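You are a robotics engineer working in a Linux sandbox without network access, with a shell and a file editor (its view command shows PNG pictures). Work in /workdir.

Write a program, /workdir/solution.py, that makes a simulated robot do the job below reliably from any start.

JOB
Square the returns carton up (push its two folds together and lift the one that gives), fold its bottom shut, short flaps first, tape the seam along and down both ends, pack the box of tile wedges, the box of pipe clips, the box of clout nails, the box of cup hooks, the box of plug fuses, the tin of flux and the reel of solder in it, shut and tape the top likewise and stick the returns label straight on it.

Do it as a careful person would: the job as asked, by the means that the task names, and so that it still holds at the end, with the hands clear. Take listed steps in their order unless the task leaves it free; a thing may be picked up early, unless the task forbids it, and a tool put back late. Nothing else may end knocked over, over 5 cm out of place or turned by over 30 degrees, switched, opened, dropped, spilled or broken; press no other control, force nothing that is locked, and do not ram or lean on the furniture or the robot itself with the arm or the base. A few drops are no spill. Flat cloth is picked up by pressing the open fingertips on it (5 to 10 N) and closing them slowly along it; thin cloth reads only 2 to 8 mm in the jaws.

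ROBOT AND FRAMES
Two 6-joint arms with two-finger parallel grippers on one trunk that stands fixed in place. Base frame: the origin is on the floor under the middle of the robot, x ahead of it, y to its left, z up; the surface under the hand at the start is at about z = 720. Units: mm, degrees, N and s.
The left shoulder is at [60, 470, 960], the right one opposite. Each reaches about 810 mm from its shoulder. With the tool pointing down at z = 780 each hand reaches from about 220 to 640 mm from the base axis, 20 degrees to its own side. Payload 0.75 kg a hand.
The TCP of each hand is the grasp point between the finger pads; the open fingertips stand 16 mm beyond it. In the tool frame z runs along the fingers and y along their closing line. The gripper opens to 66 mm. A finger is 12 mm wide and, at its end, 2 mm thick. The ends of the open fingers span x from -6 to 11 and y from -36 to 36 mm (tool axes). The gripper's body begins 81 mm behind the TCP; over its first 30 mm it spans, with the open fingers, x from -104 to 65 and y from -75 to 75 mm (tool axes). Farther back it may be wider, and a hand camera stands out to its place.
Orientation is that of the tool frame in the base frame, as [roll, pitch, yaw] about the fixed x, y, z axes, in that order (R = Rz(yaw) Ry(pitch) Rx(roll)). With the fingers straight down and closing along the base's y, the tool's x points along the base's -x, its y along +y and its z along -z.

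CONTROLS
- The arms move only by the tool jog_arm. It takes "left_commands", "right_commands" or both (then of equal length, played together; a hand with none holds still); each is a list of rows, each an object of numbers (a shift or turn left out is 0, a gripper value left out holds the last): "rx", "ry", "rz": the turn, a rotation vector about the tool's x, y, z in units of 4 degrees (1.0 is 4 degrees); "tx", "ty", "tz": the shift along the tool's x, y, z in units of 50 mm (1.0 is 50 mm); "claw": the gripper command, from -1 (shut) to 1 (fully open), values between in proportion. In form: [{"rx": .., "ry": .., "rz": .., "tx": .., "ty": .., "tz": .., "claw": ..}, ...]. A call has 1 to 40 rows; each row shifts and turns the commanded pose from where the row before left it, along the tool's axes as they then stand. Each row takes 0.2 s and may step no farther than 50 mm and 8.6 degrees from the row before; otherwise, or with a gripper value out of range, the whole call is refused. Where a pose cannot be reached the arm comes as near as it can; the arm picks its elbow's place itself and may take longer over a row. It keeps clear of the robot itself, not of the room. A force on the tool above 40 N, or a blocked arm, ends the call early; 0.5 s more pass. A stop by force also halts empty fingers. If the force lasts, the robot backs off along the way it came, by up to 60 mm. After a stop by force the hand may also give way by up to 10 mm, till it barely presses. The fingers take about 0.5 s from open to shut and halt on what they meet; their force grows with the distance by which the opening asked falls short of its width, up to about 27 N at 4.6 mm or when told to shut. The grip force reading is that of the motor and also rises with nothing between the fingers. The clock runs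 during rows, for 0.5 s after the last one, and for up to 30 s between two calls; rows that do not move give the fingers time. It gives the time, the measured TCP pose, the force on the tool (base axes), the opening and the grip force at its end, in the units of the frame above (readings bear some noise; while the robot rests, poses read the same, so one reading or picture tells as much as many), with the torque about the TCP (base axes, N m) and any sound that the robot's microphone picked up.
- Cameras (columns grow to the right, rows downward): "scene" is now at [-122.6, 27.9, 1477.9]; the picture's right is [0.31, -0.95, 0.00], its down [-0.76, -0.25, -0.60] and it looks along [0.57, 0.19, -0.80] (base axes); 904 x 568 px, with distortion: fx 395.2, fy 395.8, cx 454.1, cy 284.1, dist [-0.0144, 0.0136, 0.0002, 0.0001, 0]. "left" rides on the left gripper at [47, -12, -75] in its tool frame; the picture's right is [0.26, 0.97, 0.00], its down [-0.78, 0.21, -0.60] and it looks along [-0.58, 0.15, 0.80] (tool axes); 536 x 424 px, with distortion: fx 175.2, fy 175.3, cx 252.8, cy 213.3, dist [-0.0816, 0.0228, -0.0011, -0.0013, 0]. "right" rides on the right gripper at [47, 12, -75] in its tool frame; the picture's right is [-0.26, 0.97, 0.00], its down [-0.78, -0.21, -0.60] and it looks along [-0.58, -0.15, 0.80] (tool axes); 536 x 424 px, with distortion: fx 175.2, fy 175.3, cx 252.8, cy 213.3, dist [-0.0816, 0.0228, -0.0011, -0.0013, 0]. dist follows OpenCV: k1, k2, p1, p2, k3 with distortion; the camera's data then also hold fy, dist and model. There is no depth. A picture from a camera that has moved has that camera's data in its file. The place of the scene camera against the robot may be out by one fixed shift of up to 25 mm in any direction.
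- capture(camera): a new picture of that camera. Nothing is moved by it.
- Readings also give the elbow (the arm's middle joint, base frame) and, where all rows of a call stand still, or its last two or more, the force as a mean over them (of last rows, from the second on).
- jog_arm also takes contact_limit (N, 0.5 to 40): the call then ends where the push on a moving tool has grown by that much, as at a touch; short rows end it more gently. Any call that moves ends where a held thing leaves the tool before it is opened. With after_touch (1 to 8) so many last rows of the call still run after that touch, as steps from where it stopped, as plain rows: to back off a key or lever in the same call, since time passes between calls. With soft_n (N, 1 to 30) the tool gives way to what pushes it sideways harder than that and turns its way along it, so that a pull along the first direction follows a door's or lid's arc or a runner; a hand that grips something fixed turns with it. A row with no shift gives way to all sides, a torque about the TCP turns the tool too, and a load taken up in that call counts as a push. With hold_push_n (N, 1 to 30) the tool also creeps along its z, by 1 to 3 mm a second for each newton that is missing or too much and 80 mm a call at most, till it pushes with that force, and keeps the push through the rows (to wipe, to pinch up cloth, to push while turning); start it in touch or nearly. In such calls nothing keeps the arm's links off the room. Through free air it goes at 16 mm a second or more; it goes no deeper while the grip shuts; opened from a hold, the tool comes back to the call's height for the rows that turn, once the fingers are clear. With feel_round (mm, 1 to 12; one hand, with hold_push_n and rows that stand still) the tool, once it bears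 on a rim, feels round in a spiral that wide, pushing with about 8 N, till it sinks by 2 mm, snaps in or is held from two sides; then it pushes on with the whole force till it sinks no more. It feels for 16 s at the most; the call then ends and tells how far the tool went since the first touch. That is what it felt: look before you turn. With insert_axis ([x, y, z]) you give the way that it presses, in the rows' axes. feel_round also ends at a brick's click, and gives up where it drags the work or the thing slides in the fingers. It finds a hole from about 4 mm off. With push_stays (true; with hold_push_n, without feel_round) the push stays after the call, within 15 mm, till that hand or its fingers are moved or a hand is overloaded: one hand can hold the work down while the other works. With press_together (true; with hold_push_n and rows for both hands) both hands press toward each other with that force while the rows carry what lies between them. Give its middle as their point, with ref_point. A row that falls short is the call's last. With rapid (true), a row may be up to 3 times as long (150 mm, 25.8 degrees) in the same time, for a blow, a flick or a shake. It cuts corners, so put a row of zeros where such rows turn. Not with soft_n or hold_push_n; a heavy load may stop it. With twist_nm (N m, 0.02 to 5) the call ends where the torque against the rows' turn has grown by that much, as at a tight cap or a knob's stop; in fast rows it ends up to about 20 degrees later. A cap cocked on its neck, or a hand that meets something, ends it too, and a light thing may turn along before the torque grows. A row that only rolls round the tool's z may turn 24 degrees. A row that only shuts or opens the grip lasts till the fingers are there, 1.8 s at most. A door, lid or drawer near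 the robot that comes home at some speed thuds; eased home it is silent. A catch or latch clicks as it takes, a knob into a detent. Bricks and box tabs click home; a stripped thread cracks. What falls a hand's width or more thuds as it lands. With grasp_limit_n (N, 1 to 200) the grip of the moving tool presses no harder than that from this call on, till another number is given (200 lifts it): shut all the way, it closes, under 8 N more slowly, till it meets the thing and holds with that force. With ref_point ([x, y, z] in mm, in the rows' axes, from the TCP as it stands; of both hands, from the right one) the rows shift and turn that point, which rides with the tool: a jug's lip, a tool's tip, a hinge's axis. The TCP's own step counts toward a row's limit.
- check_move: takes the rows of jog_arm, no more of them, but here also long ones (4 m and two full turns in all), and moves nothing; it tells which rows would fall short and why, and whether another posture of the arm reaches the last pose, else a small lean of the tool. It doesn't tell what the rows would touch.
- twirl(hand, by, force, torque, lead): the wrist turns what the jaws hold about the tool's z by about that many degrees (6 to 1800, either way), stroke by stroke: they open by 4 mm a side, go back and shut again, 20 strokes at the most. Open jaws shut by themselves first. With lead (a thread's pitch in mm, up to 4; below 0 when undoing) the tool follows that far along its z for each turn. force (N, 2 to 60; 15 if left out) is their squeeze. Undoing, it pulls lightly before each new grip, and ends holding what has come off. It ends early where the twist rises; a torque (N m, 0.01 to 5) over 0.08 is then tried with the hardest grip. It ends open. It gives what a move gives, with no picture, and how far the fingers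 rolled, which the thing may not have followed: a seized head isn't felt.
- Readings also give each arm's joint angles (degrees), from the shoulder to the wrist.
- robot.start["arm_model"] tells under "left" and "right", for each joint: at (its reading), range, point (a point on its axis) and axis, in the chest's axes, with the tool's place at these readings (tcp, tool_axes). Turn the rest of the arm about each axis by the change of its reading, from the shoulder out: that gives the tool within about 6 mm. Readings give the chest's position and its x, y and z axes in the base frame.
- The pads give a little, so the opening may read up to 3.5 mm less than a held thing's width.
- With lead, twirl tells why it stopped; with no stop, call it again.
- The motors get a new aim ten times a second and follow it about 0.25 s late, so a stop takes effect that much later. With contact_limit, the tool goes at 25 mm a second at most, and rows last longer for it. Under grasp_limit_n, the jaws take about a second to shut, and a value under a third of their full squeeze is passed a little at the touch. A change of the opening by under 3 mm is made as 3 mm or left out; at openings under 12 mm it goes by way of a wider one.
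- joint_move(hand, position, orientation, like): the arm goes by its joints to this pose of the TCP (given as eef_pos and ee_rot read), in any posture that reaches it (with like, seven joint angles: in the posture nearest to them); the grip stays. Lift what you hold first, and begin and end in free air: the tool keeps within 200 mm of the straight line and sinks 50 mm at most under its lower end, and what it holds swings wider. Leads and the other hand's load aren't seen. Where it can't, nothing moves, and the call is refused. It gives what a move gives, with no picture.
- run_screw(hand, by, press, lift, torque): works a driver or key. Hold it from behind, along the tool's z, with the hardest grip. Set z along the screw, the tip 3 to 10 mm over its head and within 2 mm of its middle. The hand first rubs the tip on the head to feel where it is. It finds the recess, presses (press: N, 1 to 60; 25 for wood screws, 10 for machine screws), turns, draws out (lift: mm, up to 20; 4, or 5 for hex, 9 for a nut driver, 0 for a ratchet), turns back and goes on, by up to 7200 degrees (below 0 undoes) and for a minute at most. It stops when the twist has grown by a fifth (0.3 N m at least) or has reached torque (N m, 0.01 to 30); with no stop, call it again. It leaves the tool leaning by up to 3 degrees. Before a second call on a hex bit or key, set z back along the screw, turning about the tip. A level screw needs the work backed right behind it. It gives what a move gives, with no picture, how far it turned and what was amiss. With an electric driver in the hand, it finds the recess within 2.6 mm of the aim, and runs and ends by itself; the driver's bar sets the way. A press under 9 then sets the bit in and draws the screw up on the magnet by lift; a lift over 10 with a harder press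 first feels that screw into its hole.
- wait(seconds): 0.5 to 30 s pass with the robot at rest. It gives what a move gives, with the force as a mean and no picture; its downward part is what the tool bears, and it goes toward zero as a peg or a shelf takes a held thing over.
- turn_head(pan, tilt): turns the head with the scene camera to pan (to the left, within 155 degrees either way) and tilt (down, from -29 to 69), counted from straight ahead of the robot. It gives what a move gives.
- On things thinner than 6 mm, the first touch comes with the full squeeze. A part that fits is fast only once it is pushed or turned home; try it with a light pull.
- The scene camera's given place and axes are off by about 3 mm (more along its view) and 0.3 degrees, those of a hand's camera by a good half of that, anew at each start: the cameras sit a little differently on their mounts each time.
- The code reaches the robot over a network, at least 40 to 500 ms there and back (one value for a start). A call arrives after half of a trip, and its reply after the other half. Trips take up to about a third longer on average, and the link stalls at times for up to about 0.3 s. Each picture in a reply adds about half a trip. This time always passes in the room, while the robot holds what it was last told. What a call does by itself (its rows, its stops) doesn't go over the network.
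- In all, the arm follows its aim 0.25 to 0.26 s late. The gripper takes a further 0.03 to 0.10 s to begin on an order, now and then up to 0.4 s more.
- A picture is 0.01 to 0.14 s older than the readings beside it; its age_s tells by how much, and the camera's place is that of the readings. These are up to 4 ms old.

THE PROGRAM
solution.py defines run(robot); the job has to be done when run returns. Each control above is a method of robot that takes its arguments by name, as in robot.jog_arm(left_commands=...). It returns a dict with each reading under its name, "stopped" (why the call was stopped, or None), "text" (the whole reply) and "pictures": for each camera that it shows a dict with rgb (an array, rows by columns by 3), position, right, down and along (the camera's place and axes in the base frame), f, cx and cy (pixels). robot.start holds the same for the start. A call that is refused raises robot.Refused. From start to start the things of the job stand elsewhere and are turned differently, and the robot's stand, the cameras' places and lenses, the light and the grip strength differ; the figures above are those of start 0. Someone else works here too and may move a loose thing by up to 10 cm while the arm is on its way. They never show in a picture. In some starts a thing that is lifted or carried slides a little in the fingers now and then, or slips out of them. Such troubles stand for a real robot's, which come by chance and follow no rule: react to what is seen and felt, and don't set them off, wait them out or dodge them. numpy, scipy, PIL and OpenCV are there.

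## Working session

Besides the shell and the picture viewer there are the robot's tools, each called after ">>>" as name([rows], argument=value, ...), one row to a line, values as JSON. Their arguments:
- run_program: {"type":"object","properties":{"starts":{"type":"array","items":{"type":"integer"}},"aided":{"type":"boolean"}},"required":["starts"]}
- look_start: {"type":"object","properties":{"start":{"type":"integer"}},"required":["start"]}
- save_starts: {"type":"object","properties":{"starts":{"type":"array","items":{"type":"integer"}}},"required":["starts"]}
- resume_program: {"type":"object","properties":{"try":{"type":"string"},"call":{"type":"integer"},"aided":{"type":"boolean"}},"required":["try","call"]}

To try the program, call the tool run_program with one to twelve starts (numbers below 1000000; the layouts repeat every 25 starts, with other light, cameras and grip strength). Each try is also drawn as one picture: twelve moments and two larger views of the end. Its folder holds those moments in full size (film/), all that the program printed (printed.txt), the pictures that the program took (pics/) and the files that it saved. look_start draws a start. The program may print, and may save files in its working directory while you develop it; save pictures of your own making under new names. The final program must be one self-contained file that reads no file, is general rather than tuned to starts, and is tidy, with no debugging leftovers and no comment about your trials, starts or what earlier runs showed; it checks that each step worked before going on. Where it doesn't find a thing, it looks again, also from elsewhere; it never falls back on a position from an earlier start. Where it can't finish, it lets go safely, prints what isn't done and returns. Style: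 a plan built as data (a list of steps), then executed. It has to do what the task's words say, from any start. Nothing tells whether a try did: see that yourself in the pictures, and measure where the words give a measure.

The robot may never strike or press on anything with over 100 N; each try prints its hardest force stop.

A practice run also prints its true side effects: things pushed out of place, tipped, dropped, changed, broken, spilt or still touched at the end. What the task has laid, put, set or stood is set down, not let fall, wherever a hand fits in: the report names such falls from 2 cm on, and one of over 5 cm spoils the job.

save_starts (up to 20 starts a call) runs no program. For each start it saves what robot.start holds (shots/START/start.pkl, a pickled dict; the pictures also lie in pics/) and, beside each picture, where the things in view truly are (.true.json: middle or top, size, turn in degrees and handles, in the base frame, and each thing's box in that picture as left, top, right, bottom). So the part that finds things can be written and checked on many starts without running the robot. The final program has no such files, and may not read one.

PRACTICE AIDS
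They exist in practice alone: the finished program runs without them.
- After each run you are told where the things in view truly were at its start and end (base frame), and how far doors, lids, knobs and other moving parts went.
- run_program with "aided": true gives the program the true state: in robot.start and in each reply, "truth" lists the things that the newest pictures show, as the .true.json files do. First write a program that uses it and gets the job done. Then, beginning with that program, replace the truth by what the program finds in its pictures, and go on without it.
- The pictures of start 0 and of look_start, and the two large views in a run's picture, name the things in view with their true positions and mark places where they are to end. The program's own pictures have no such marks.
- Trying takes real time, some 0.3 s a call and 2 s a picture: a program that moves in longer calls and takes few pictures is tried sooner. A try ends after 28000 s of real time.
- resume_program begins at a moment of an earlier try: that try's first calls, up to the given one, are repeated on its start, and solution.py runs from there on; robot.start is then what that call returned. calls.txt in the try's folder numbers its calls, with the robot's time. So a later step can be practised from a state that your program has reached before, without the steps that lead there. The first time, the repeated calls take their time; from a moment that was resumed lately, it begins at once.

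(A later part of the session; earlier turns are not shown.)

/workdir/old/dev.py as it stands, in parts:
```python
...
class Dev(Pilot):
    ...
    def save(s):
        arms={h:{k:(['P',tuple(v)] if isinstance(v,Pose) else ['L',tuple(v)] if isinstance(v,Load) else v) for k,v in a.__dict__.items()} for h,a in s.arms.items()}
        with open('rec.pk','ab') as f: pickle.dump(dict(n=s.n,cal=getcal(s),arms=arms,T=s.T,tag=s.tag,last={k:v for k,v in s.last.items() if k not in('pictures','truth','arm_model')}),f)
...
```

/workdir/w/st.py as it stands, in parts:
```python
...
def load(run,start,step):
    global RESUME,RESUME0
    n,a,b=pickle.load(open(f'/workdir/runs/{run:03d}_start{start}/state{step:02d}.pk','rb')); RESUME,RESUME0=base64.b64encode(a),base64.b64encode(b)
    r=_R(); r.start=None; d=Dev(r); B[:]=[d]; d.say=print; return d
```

```bash
cd /workdir; cat > w/t42.py <<'E'
import pickle,sys,glob
d=sys.argv[1]
for f in sorted(glob.glob(d+'/c*_scene.pkl')):
    t=pickle.load(open(f,'rb'))['truth']
    print(f[-14:-10],' '.join(f"{x['name'].split()[-1]}:{x['centre'][0]:.0f},{x['centre'][1]:.0f}" for x in t if x['name'].split()[0] in('box','tin','reel')))
E
python3 w/t42.py runs/085_start103; grep find runs/085_start103/log.txt; python3 w/fm.py 85:103 11 2>&1 | tail -1; cat w/fm.py; ls runs/085_start103 runs/085_start103/film
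```

```text
c006 wedges:449,102 clips:293,108 nails:421,309 hooks:321,268 fuses:561,236 flux:541,-3 solder:554,100
c057 wedges:449,102 clips:293,108 nails:421,309 hooks:321,268 fuses:561,236 flux:541,-3 solder:554,100
c058 wedges:449,102 clips:293,108 nails:421,309 hooks:321,268 fuses:561,236 flux:541,-3 solder:554,100
c069 wedges:399,192 clips:293,108 nails:421,309 hooks:321,268 fuses:561,236 flux:541,-3 solder:554,100
c091 wedges:399,192 clips:485,212 nails:421,309 hooks:321,268 fuses:561,236 flux:541,-3 solder:554,100
== 0 find the things n=0 t=0 cpu=1
   find returns label 13 716,-379,-3 q0.75 err 0,-2,0
   find tape gun 13 380,-528,18 q0.58 err -1,-1,0
   find box of tile wedges 13 449,102,3 q0.51 err 0,0,0
   find box of pipe clips 13 294,107,154 q0.63 err 1,-1,-2
   find box of clout nails 13 423,308,17 q0.64 err 2,-1,-1
   find box of cup hooks 13 321,267,62 q0.67 err 0,-1,0
   find box of plug fuses 13 562,235,27 q0.67 err 1,-1,0
   find tin of flux 13 541,-4,162 q0.63 err 0,-1,0
   find reel of solder 13 554,99,179 q0.52 err 0,-1,0
   find box of pipe clips 1 258,85,159 q0.65 err 0,-1,1
['00_0s', '01_15s', '02_37s', '03_50s', '04_71s', '05_92s', '06_111s', '07_153s', '08_205s', '09_220s', '10_259s', '11_299s']
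# fm.py RUN idx... : crops of film frames -> w/m.jpg
import sys,glob
from PIL import Image,ImageDraw
d=sorted(glob.glob('/workdir/runs/%03d_*'%int(sys.argv[1].split(':')[0])+(sys.argv[1].split(':')[1] if ':' in sys.argv[1] else '')))[-1]; fs=sorted(glob.glob(d+'/film/*.png')); print([f.split('/')[-1][:-4] for f in fs])
ids=[int(a) for a in sys.argv[2:]]; cols=2 if len(ids)<5 else 3; w0=1200//cols; h0=w0*2//3
W=Image.new('RGB',(1200,h0*((len(ids)+cols-1)//cols)))
    m=Image.open(fs[i]).convert('RGB'); w,h=m.size; m=m.crop((int(w*.25),int(h*.15),int(w*.8),int(h*.735))).resize((w0,h0),Image.LANCZOS).point(lambda v:255*(v/255)**.7)
    ImageDraw.Draw(m).text((3,3),fs[i].split('/')[-1][:-4],fill='yellow'); W.paste(m,(k%cols*w0,k//cols*h0))
W.save('/workdir/w/m.jpg')
runs/085_start103:
c006_scene.pkl
c008_left.pkl
c010_left.pkl
c012_left.pkl
c014_left.pkl
c016_left.pkl
c018_left.pkl
c020_left.pkl
c022_left.pkl
c024_left.pkl
c026_left.pkl
c028_left.pkl
c030_left.pkl
c033_right.pkl
c035_right.pkl
c037_right.pkl
c039_right.pkl
c041_right.pkl
c043_right.pkl
c045_right.pkl
c047_right.pkl
c049_right.pkl
c051_right.pkl
c053_right.pkl
c055_right.pkl
c057_scene.pkl
c058_scene.pkl
c060_left.pkl
c069_scene.pkl
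c072_left.pkl
c079_left.pkl
c082_left.pkl
c091_scene.pkl
c094_left.pkl
calls.txt
film
film.png
log.txt
pics
printed.txt
solution.py
state00.pk
state01.pk

runs/085_start103/film:
00_0s.png
01_15s.png
02_37s.png
03_50s.png
04_71s.png
05_92s.png
06_111s.png
07_153s.png
08_205s.png
09_220s.png
10_259s.png
11_299s.png
```

```bash
cd /workdir; python3 - <<'E'
import pickle,numpy as np
from PIL import Image
d=pickle.load(open('runs/085_start103/c091_scene.pkl','rb'))
im=Image.fromarray(d['pic']['rgb']); im.crop((100,60,700,460)).resize((1200,800),Image.LANCZOS).point(lambda v:255*(v/255)**.7).save('w/m.jpg')
for t in d['truth']: print(t['name'],np.round(t['centre']),t.get('size'))
E
```

```text
returns carton [ 363. -121.  722.] [240.0, 101.0, 4.0]
box of tile wedges [399. 192. 738.] [75.0, 50.0, 36.0]Traceback (most recent call last):
  File "<stdin>", line 5, in <module>
KeyError: 'centre'
```

View /workdir/w/m.jpg

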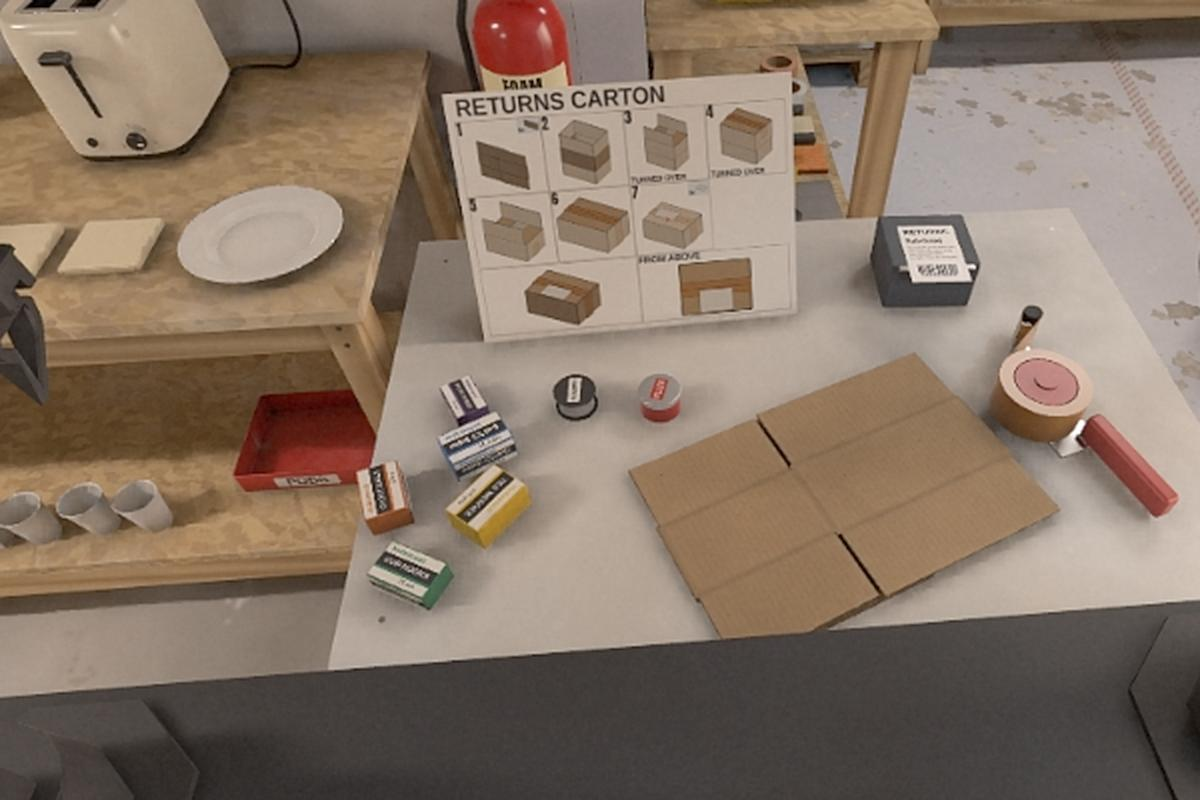

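```bash
cd /workdir; sed -n '1,139p;203,275p' src/j_tube.py; cat src/m_label.py
```

```text
# ---------------------------------------------------------------- squaring the carton and standing it up

VEE, FLAT, OVERBENT, NEARER = 20, 8, 133, -25
PINCH = vec(-107, 0, 87)
UNDER_SLAB = block(WORLD, (-300, -700, TABLE), (175, 700, 830))


def stop_station(pose, blocks, angle, force=0, gap=0, up=0):
    """The shut left fingertips as a stop at the left fold, and later low on the wall that rises from it."""
    c, s = cos_sin(angle)
    rise, tilt = np.interp(angle, (40, 50, 92), (-3, 16, 28)), np.interp(angle, (12, 40, 50, 92), (28, 7, 7, 46))
    point = vec(NEARER, 122 - max(rise, 0) * c + 4 * s, np.interp(angle, (8, 15), (2, 1)) if angle <= 40 else 4 + rise * s)
    pitches, rolls = family((-10, 0, 10, 20), (0, 180)).T
    R = np.array([pose.R @ rot_x(-tilt) @ rot_y(-pitch) @ DOWN @ rot_z(roll) for pitch, roll in zip(pitches, rolls)])
    push = pose.R @ vec(0, -force, np.interp(angle, (8, 15, 30, 40, 50, 60, 80), (0, -3, -3, 0, 2, -1, 0)) * (force > 0))
    return Station(tips_at(pose @ (point + (0, gap, up)), R), SHUT, push, blocks, (), np.abs(pitches) / 30)


def outer_finger(pose, blocks, angle, y, z, push):
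    """The open right jaws, leaning over the carton, with the outer finger's tip at a place beside the right fold."""
    pitches = np.arange(-10, 31, 5)
    R = np.array([pose.R @ rot_x(VEE) @ rot_y(-pitch) @ DOWN for pitch in pitches])
    return Station(tips_at(pose @ (NEARER, y, z) + OPEN / 2 * R[..., 1], R), OPEN, pose.R @ push, blocks, (),
                   np.abs(pitches - min(angle, 90) / 6) / 25)


def poke_station(pose, blocks, angle, force=0, gap=0, up=0):
    """The outer finger's tip on the edge of the right fold, level with its crease, where a push opens it best."""
    c, s = cos_sin(angle)
    return outer_finger(pose, blocks, 0, -120 - 170 * c - 2 * s - gap, 2 + 170 * s + up, force * Y)


def vee_station(pose, blocks, angle, force=0, down=0, gap=0, up=0):
    """The jaws astride the right fold: the outer finger behind it, the other's tip on top."""
    c, s = cos_sin(angle)
    lap = OPEN * cos_sin(VEE)[1]
    y = -120 - 170 * c - 3.5 * s + lap * min(c / s, math.tan(math.radians(VEE + 5))) * min(1, angle / 15)
    return outer_finger(pose, blocks, angle, y - gap, 11 + 170 * s - lap + up, vec(0, force, -down))


def squaring_paths(bench, tube, blocks):
    """Both hands push the folds together and the right one lifts its fold. It then goes on alone, well past square.

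    A flat carton is first opened a little by the fingertips and let down again, so that its creases have given."""
    stop, poke, vee = (partial(station, tube.pose, blocks) for station in (stop_station, poke_station, vee_station))
    start = np.clip(tube.angle, FLAT, 92)
    squeeze = min(20, 6400 / ((tube.pose @ (NEARER, -290, 0))[0] - SHOULDER['right'][0]))
    if start > FLAT:
        pairs = [(stop(start, 0, gap, up), vee(start, 0, 0, gap, up)) for gap, up in ((10, 60), (9, 12), (9, 4))]
    else:
        pairs = [(stop(2, 0, gap, up), poke(2, 0, gap, up - 6)) for gap, up in ((10, 60), (9, 12), (9, 3))]
        pairs += [(stop(2, force, gap), poke(angle, force, gap)) for angle, force, gap in
                  ((2, 0, 9), (2, 0, 0), (2, squeeze, 0), (8, squeeze, 0), (18, squeeze, 0), (30, squeeze, 0),
                   (20, 6, 0), (FLAT, 4, 0), (FLAT, 0, 0))]
        pairs += [(stop(2), poke(FLAT, 0, 12)), (stop(2), vee(FLAT, 0, 0, 14))]
    pairs.append((stop(start), vee(start)))
    for angle in [a for a in (12, 15, 20, 25, 30, 35, 40, 45, 50, 55, 60, 70, 80, 86) if a > start] + [92]:
        force, down = np.interp(angle, (12, 20, 30, 40, 60), (10, 16, 15, 7, 4)), np.interp(angle, (50, 80, 92), (1, 3, 8))
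        pairs.append((stop(angle, force * (angle < 85)), vee(angle, force, down)))
    pairs += [(stop(92, 0, gap, up), pairs[-1][1]) for gap, up in ((25, 30), (70, 90), (120, 150))]
    left, right = map(list, zip(*pairs))
    right += [vee(angle, 2, 7) for angle in (100, 110, 120, 127, OVERBENT)]
    right += [vee(angle, 1, 4) for angle in (127, 120, 110, 100, 90)]
    right += [vee(90, 0, 0, gap, up) for gap, up in ((0, 5), (40, 25), (80, 60))]
    return bench.plan_both(left, right, turn=11)


def feel_table(bench, path):
    """Lowers a hand till it sinks no more, and corrects the arm's height and its path by where that is."""
    arm = bench.arms[path.side]
    for _ in range(7):
        height = arm.pose.p[2]
        bench.move(**{path.side: arm.goal.shifted(-2.5 * Z)})
        if arm.force[2] > 12 or arm.pose.p[2] > height - 0.7 and arm.pose.p[2] > arm.goal.p[2] + 2:
            break
    half = arm.width / 2 + 2
    error = np.clip((arm.pose @ family((-6, 11), (-half, half), (TIP,)))[:, 2].min() - TABLE, -6, 6)
    arm.base[2] -= error
    path.knots[:] = moved(path.side, path.knots, error * Z)


def crack(bench, paths):
    """Opens the flat carton a little and lets it down. Where it gives, the hands come nearer to each other."""
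    def span():
        return bench.carton.pose.R[:, 1] @ (bench.left.pose.p - bench.right.pose.p)

    for path in paths:
        feel_table(bench, path)
    bench.tread(paths, 2, 6, 4)
    flat = span()
    bench.tread(paths, 6, 9, 4)
    gave = span() < flat - 15
    bench.tread(paths, 9, 14, 7)
    if not gave:
        raise Trouble('the folds have not given')


def sight_tube(bench):
    """Finds the lying carton's pose and angle. Once it has opened, it takes a picture from its side to tell them apart."""
    tube, views = bench.carton, [bench.look()]
    while True:
        seen = max((fit(tube_parts, views, tube.pose.shifted(y * Y), (angle,), size=130)
                    for angle, y in family((2, 35, 65, 92), (0, -40, 40))), key=lambda f: f.weight)
        tube.pose, tube.angle = seen.pose, abs(seen.shape[0])
        if tube.angle <= FLAT or len(views) > 1:
            return
        views.append(bench.peek('left', tube.pose @ (0, 150, 60), tube.pose.R[:, 1]))


def square(bench):
    sight_tube(bench)
    if bench.carton.angle <= FLAT:
        lay_out(bench)
    bench.review()
    left, right = paths = with_room(bench, lambda blocks: squaring_paths(bench, bench.carton, blocks))
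    bench.reach_for(*paths)
    bench.tread(paths, 1, 3, 8)
    if bench.carton.angle <= FLAT:
        crack(bench, paths)
    bench.tread(paths, 14 if bench.carton.angle <= FLAT else 3, len(left.knots) - 3, 8, 3)
    if bench.left.pose.p[2] < bench.left.goal.p[2] - 8:
        bench.move(8, left=bench.left.pose.shifted(bench.carton.pose.R @ (0, 25, 0)))
    bench.tread([left], -3, None, 14)
    if bench.right.pose.p[2] < bench.right.goal.p[2] - 4 and bench.right.force[2] < 3:
        raise Trouble('the right hand has lost the fold')
    bench.tread([right], len(left.knots), -8, 10)
    bench.call('wait', seconds=10)
    bench.tread([right], -8, None, 10)
    bench.carton.angle = 92


def check_square(bench):
    sight_tube(bench)
    if abs(bench.carton.angle - 90) > 7:
        raise Trouble('the carton is not square')


        return None
    flat, leaning = ground(hulls[0], 10), ground(block(pose, (-HALF_TUBE, 0, 0), (HALF_TUBE, 160, 0)), 10)
    return joined(flat, leaning, swept, room_of(bench, *paths, path))


def opening_place(bench):
    """The nearest pose at which the flat carton can be opened, and the room that it takes on its way and there."""
    now = bench.carton.pose
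    room = opening_room(bench, now, 0)
    if room:
        return now, room
    yaw = yaw_of(now)
    moves = family(range(-60, 121, 15), range(-90, 121, 15), (0, -yaw / 2, -yaw))
    for x, y, turn in sorted(moves, key=lambda move: norm(move * (1, 1, 2))):
        pose = Pose(now.p + (x, y, 0), rot_z(yaw + turn))
        lane = joined(*(ground(Tube(now.toward(pose, f), 2).hull(), 4) for f in (0.35, 0.7)))
        room = gap_to_blocks(lane, bench.fixtures()) > 0 and opening_room(bench, pose, 12)
        if room:
            return pose, joined(room, lane)
    raise Trouble('there is no room to open the carton')


def clear_table(bench):
    """Moves the wares away that lie where the carton is to be worked on, or that no hand could take from beside it."""
    bench.review()
    bottom, packing, _ = work_sites(bench)
    bodies = [ground(Carton(bottom.toward(packing, f), UPRIGHT).body(), 25) for f in (0, 0.5, 1)]
    gun = [ground(box, 45) for box in bench.gun.blocks()]
    bench.reserved = joined(*bodies, *gun)
    blocks = bench.fixtures() + [block(packing, (-134, -99, 0), (134, 99, UPRIGHT + FLAP))]

    def can_take(ware, blocks):
        return any(bench.rate(side, table_stations(ware, ware.pose, blocks)).min() < 3 for side in SIDES)

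    shut_in = [ware for ware in bench.loose() if not can_take(ware, blocks) and can_take(ware, bench.fixtures())]
    make_room(bench, joined(opening_place(bench)[1], *bodies), shut_in)


def check_cleared(bench):
    bench.review()
    if any(lies_in(ground(Carton(site, UPRIGHT).body(), 5), ware) for site in work_sites(bench)[:2] for ware in bench.loose()):
        raise Trouble('a ware still lies where the carton is to stand')


def lay_out(bench):
    """Draws the flat carton, with both hands pressed on it, to where it can be opened."""
    bench.review()
    pose, room = opening_place(bench)
    now = bench.carton.pose
    if pose is now:
        return
    make_room(bench, room)
    now = bench.carton.pose
    leans = family(range(-20, 31, 10), range(-30, 31, 10), (0, 90, 180, 270))
    R = np.array([rot_y(-pitch) @ rot_x(tilt) @ DOWN @ rot_z(roll) for pitch, tilt, roll in leans])

    def stations(spot, blocks):
        pull = 3 * unit(pose @ spot - now @ spot)
        way = [(0, 50, NO_PUSH), (0, 12, NO_PUSH), (0, 2, -6 * Z), *((f, 2, pull - 6 * Z) for f in (0.1, 0.4, 0.7, 1)),
               (1, 12, NO_PUSH), (1, 50, NO_PUSH)]
        return [Station(tips_at(now.toward(pose, f) @ spot + up * Z, R), SHUT, push, blocks, (),
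                        np.abs(leans[:, :2]).sum(1) / 60) for f, up, push in way]

    paths = with_room(bench, lambda blocks: bench.plan_both(stations(vec(-10, 70, 8), blocks), stations(vec(-10, -210, 11), blocks)))
    bench.reach_for(*paths)
    bench.tread(paths, 1, None, 7)
    bench.carton.pose = pose


def check_laid_out(bench):
    bench.review()
    if not opening_room(bench, bench.carton.pose, 0):
        raise Trouble('the flat carton does not lie where it can be opened')


# ---------------------------------------------------------------- the label

LABEL_ROW = 44.0
LABEL_LOAD = Load(np.column_stack([family((-28, 0, 28), (-15, 15), (40, 75, 105)), np.full(18, 12)]), 0.05, TIP * Z, TIP * Z, None)
STUCK_LABEL = [Part('card', plate(134, 80, 0)), Part(None, plate(122, 82, 0)), Part('pale', plate(112, 74, 0)),
               Part(None, plate(96, 60, 0))]


def pinch_station(pose, point, tilt, opening, avoid=(), touch=()):
    """Jaws that close upward and point along a pose's x, down by a tilt; either finger may be on top."""
    R = np.array([frame(rot_y(tilt) @ X, x=s * Y) for s in (1, -1)])
    return Station(pose @ tips_at(point, R), opening, NO_PUSH, avoid, touch)


def peel_stations(bench):
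    """In at the label's free end, and up and back with it."""
    pose, blocks = bench.label.pose.shifted((LABEL_LIFT + 4) * Z), bench.obstacles(bench.label)
    way = [(-100, 55, 24), (-97, 0, 24), (-67, 0, 24), (-43, 0, 24), (-43, 10, SHUT), (-43, 25, SHUT), (-53, 50, SHUT),
           (-63, 90, SHUT), (-93, 120, SHUT)]
    return [pinch_station(pose, (x, 0, z), 28, opening, blocks) for x, z, opening in way]


def laying_stations(carton):
    """The label's hanging end touches down first; the rest is swung down after it, and the jaws draw off."""
    pose = carton.pose @ Pose(vec(0, LABEL_ROW, carton.top), rot_z(180))
    way = [(-27, 90, 20, SHUT), (-27, 60, 20, SHUT)]
    way += [(57 - 98 * cos_sin(angle)[0], 3 + 98 * cos_sin(angle)[1], tilt, SHUT)
            for angle, tilt in ((30, 20), (22, 20), (15, 22), (8, 25), (2, 28))]
    way += [(-41, 10, 28, 12), (-55, 10, 28, 12), (-75, 14, 28, 12), (-85, 40, 28, 12)]
    return [pinch_station(pose, (x, 0, z), tilt, opening, (), [carton.body()]) for x, z, tilt, opening in way]


def way_to_label(bench):
    """The right hand's path to peel the label, turned so that it can lay it too; None if the carton is in the way."""
    stations = peel_stations(bench)
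    rates = bench.rate('right', stations) + bench.rate('right', laying_stations(bench.carton))
    bench.label_grip = [rates.argmin()]
    path = rates.min() < math.inf and bench.plan('right', picked(stations, bench.label_grip))
    return path if path and path.room > 8 else None


def peel_label(bench):
    bench.review(bench.label)
    for _ in range(2):
        if not way_to_label(bench):
            slide(bench, bench.carton.pose.shifted((0, 35, 0)))
            bench.review(bench.label)
    bench.reach_for(way_to_label(bench) or bench.plan('right', picked(peel_stations(bench), bench.label_grip)))
    bench.check_from_hand(bench.label, 'right')
    peel = bench.plan('right', picked(peel_stations(bench), bench.label_grip), stay=True)
    bench.tread([peel], 0, 2, 12)
    bench.tread([peel], 2, 4, 6)
    bench.grip(right=SHUT)
    bench.tread([peel], 4, None, 5)
    bench.right.load = LABEL_LOAD


def stick_label(bench):
    arm = bench.right
    if arm.load is LABEL_LOAD:
        bench.follow_carton(bench.look())
    else:
        peel_label(bench)
    path = bench.plan('right', picked(laying_stations(bench.carton), bench.label_grip), load=NO_LOAD)
    bench.reach_for(path)
    arm.load = NO_LOAD
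    bench.tread([path], 1, 7, 5)
    bench.grip(right=12)
    bench.tread([path], 7, None, 5)


def return_label(bench):
    """Leaves the label on its backing."""
    path = bench.plan('right', picked(peel_stations(bench)[::-1], bench.label_grip), load=NO_LOAD)
    bench.reach_for(path)
    bench.right.load = NO_LOAD
    bench.tread([path], 1, None, 6)


def stuck_label(bench):
    """How a label on the carton's top suits a picture."""
    carton, view = bench.carton, bench.look()
    bench.follow_carton(view)
    spots = [carton.pose @ Pose(vec(x, LABEL_ROW - 4, carton.top), np.eye(3)) for x in (0, -30, 30)]
    return max((fit(lambda: STUCK_LABEL, [view], spot, slack=8) for spot in spots), key=lambda f: f.quality)


def check_label(bench):
    if stuck_label(bench).quality < 0:
        raise Trouble('no label shows on the carton')


def press_label(bench):
    """Dabs the label down; wiping would drag the carton."""
    label, carton = stuck_label(bench).pose, bench.carton
    R = np.array([carton.pose.R @ rot_z(yaw) @ rot_y(lean) @ DOWN for yaw, lean in family(range(0, 360, 30), (0, 10, 20))])
    spots = [(-44, 20), (-44, -20), (-8, -20), (-8, 20), (22, 20), (22, -20), (46, -20), (46, 20)]
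    way = [(*spots[0], 45, 0)] + [(*spot, up, force) for spot in spots for up, force in ((14, 0), (2, 6), (14, 0))]
    path = bench.plan('right', [Station(tips_at(label @ (x, y, up), R), SHUT, -force * Z, (), [carton.body()])
                                for x, y, up, force in way + [(*spots[-1], 45, 0)]])
    bench.reach_for(path)
    bench.tread([path], 1, None, 6)


def check_label_straight(bench):
    seen = stuck_label(bench)
    if seen.quality < 0 or abs(wrap(yaw_of(seen.pose) - yaw_of(bench.carton.pose), 180)) > 8:
        raise Trouble('the label does not lie straight on the carton')
```

```bash
cd /workdir; grep -n -B14 -A6 'held thing left' runs/085_start107/log.txt | cut -c1-170 | head -50; echo; grep -n -B9 -A4 'held thing left' runs/081_start2/log.txt | cut -c1-170 | head -60; echo; grep -n -B12 -A16 'has not caught' runs/085_start100/log.txt | cut -c1-170; grep -l 'held thing left' runs/*/log.txt
```

```text
222-   carton 383,-84,164 -> 383,-84,164 55,60 q0.84
223-== 6 tape the bottom n=177 t=598 cpu=93
224-   [178s] C 413,-2,856 y164 t90 bbf=53 btf=1 bw=91 lbf=94 rbf=88
225-   carton 383,-84,164 -> 384,-84,164  q0.83
226-179 travel L 281,-53,999 e 1,1,2 r0 F 0,3,0 w0
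227-180 grip L 281,-55,998 e 1,-1,1 r0 F 0,2,0 w66
228-181 tape L 281,-52,917 e 2,1,-3 r1 F 0,-3,16 w66
229-182 travel R 382,-544,815 e 3,0,4 r0 F 1,0,1 w0
230-183 grip R 380,-542,813 e 1,2,3 r0 F -1,0,0 w50
231-   [184r]
232-   hand sees tape gun q0.54 328,-549,6 -> 332,-546,6 err 0,2,1
233-185 take_gun R 382,-539,743 e -1,2,2 r0 F -1,1,3 w50
234-186 grip R 383,-541,742 e 0,0,2 r1 F -3,0,5 w22
235-187 take_gun R 384,-541,810 e 1,-1,0 r0 F 3,-1,-6 w22
236:   TROUBLE stopped in row 8 (right hand): the held thing left the tool; the commanded pose is now the measured one
237-189 travel R 558,-124,1050 e 0,0,0 r0 F 2,0,0 w0
238:!! tape the bottom: stopped in row 8 (right hand): the held thing left the tool; the commanded pose is now the measured one
239-190 back_out L 279,-55,1029 e 0,-2,32 r4 F 0,-1,-3 w66
240-191 travel L 308,473,1055 e 1,-1,2 r4 F 2,0,0 w66
241-194 back_out R 383,-542,814 e 4,2,4 r1 F 3,-1,-2 w0
242-195 travel R 310,-475,1053 e -1,0,1 r1 F 1,0,-1 w0
243-   [197s] C 413,-2,856 y164 t90 bbf=54 btf=1 bw=92 lbf=94 lw=88 rbf=89
244-   carton 384,-84,164 -> 384,-84,164  q0.83

190-160 travel L 278,-61,995 e -2,-3,-2 r0 F 0,4,0 w0
191-161 grip L 279,-62,996 e -1,-3,-1 r1 F 0,6,0 w66
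192-162 tape L 280,-59,917 e 0,0,-3 r0 F -1,1,17 w66
193-163 travel R 361,-454,810 e -1,-1,0 r1 F 0,-1,1 w0
194-164 grip R 362,-452,811 e -1,0,1 r0 F 1,0,2 w50
195-   [165r]
196-   hand sees tape gun q0.44 312,-457,5 -> 316,-456,4 err 0,-2,-1
197-166 take_gun R 364,-453,741 e -2,-1,1 r0 F -1,0,3 w50
198-167 grip R 366,-453,741 e -1,-1,1 r0 F -4,-1,5 w22
199:   TROUBLE stopped in row 8 (right hand): the held thing left the tool; the commanded pose is now the measured one
200-168 take_gun R 368,-451,814 e 0,0,0 r0 F 2,0,1 w0
201:!! tape the bottom: stopped in row 8 (right hand): the held thing left the tool; the commanded pose is now the measured one
202-169 back_out L 279,-62,1027 e -1,-4,30 r3 F -1,-1,-2 w66
203-170 travel L 314,466,1058 e 2,-1,5 r4 F 3,0,0 w66
204-   TROUBLE stopped in row 8 (right hand): the force on the tool passed its limit at 49 N (the readings are from after the stop); the commanded pose is now the me
205-171 back_out R 387,-451,784 e 0,0,0 r0 F 1,-1,-2 w0
--
340-!! pack the box of pipe clips: the left hand cannot reach [300. 272. 792.]
341-293 travel L 311,465,1051 e -1,-2,-3 r0 F 1,-1,-1 w64
342-   [294s] C 369,65,772 y-20 t90 btf=0 ftf=1
343-   carton 337,-21,160 -> 337,-21,160  q0.83
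344-295 travel L 307,268,837 e -2,0,-3 r0 F 0,-1,2 w64
345-   [296l]
346-   hand sees box of pipe clips q0.25 308,268,152 -> 309,268,151 err 1,-2,-1
347-297 convey L 307,267,749 e -2,0,-1 r0 F 0,0,3 w64
348-298 grip L 307,268,748 e -2,0,-2 r0 F 1,0,9 w47
349:   TROUBLE stopped in row 5 (left hand): the held thing left the tool; the commanded pose is now the measured one
350-299 convey L 304,267,791 e 0,0,0 r0 F 0,1,-2 w0
351:!! pack the box of pipe clips: stopped in row 5 (left hand): the held thing left the tool; the commanded pose is now the measured one
352-300 back_out L 310,267,842 e 2,-1,2 r0 F 0,0,-3 w0
353-301 travel L 313,468,1054 e 1,1,1 r1 F 0,0,-1 w0
354-   [303s] C 369,65,772 y-20 t90 btf=0
355-   carton 337,-21,160 -> 337,-21,160  q0.83

214-182 grip L 277,-54,1002 e -2,-4,2 r1 F -1,4,-1 w66
215-183 tape L 280,-52,925 e 0,-2,3 r0 F 0,-2,20 w66
216-184 travel R 415,-428,810 e 2,3,-1 r0 F 0,0,1 w0
217-185 grip R 413,-426,809 e 1,5,-1 r1 F 0,0,0 w50
218-   [186r]
219-   hand sees tape gun q0.56 364,-446,18 -> 373,-443,19 err 6,4,1
220-187 take_gun R 422,-425,741 e 1,1,1 r0 F -5,0,9 w50
221-188 grip R 425,-426,742 e 3,0,1 r1 F -3,-1,6 w22
222-189 take_gun R 422,-425,809 e 1,1,-1 r0 F 3,-2,-6 w22
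223-191 travel R 559,-117,1043 e 1,0,3 r0 F -5,-3,-5 w22
224-192 tape R 550,-113,1035 e 1,2,-2 r2 F 11,2,-3 w22
225-194 tape R 342,-67,1068 e -4,3,-9 r2 F 1,3,1 w22
226:!! tape the bottom: the tape has not caught on the carton
227-195 back_out L 276,-52,989 e -3,-2,-10 r1 F -1,-1,-7 w66
228-196 travel L 315,466,1054 e 1,-1,0 r0 F 2,0,2 w66
229-197 back_out R 344,-66,1116 e -1,4,-2 r0 F 2,2,-5 w22
230-198 travel R 415,-428,823 e 3,3,4 r1 F 0,-1,-3 w22
231-199 put_back R 432,-427,765 e 20,3,25 r5 F -12,-2,37 w22
232-   TROUBLE stopped in row 1 (right hand): the force on the tool passed its limit at 40 N (the readings are from after the stop); the commanded pose is now the me
233-200 put_back R 433,-427,765 e 0,0,0 r0 F -1,0,4 w22
234-201 grip R 433,-427,765 e -1,0,-1 r0 F 0,0,0 w38
235-202 back_out R 413,-431,821 e 1,0,1 r1 F 2,-1,-2 w38
236-203 travel R 311,-474,1055 e -1,-1,3 r1 F 1,0,-1 w38
237-   [205s] C 409,7,856 y165 t90 bbf=52 btf=1 bw=92 lbf=93 rbf=89
238-   carton 383,-78,165 -> 384,-77,165  q0.86
239-206 travel L 277,-50,999 e -3,-1,0 r1 F -1,4,0 w66
240-207 tape L 281,-51,925 e 1,-2,3 r1 F 0,-1,19 w66
241-208 travel R 424,-429,811 e 3,-2,0 r0 F 1,0,2 w38
242-209 grip R 423,-427,810 e 3,0,0 r0 F 0,1,1 w50
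runs/066_start7/log.txt
runs/081_start2/log.txt
runs/085_start107/log.txt
```

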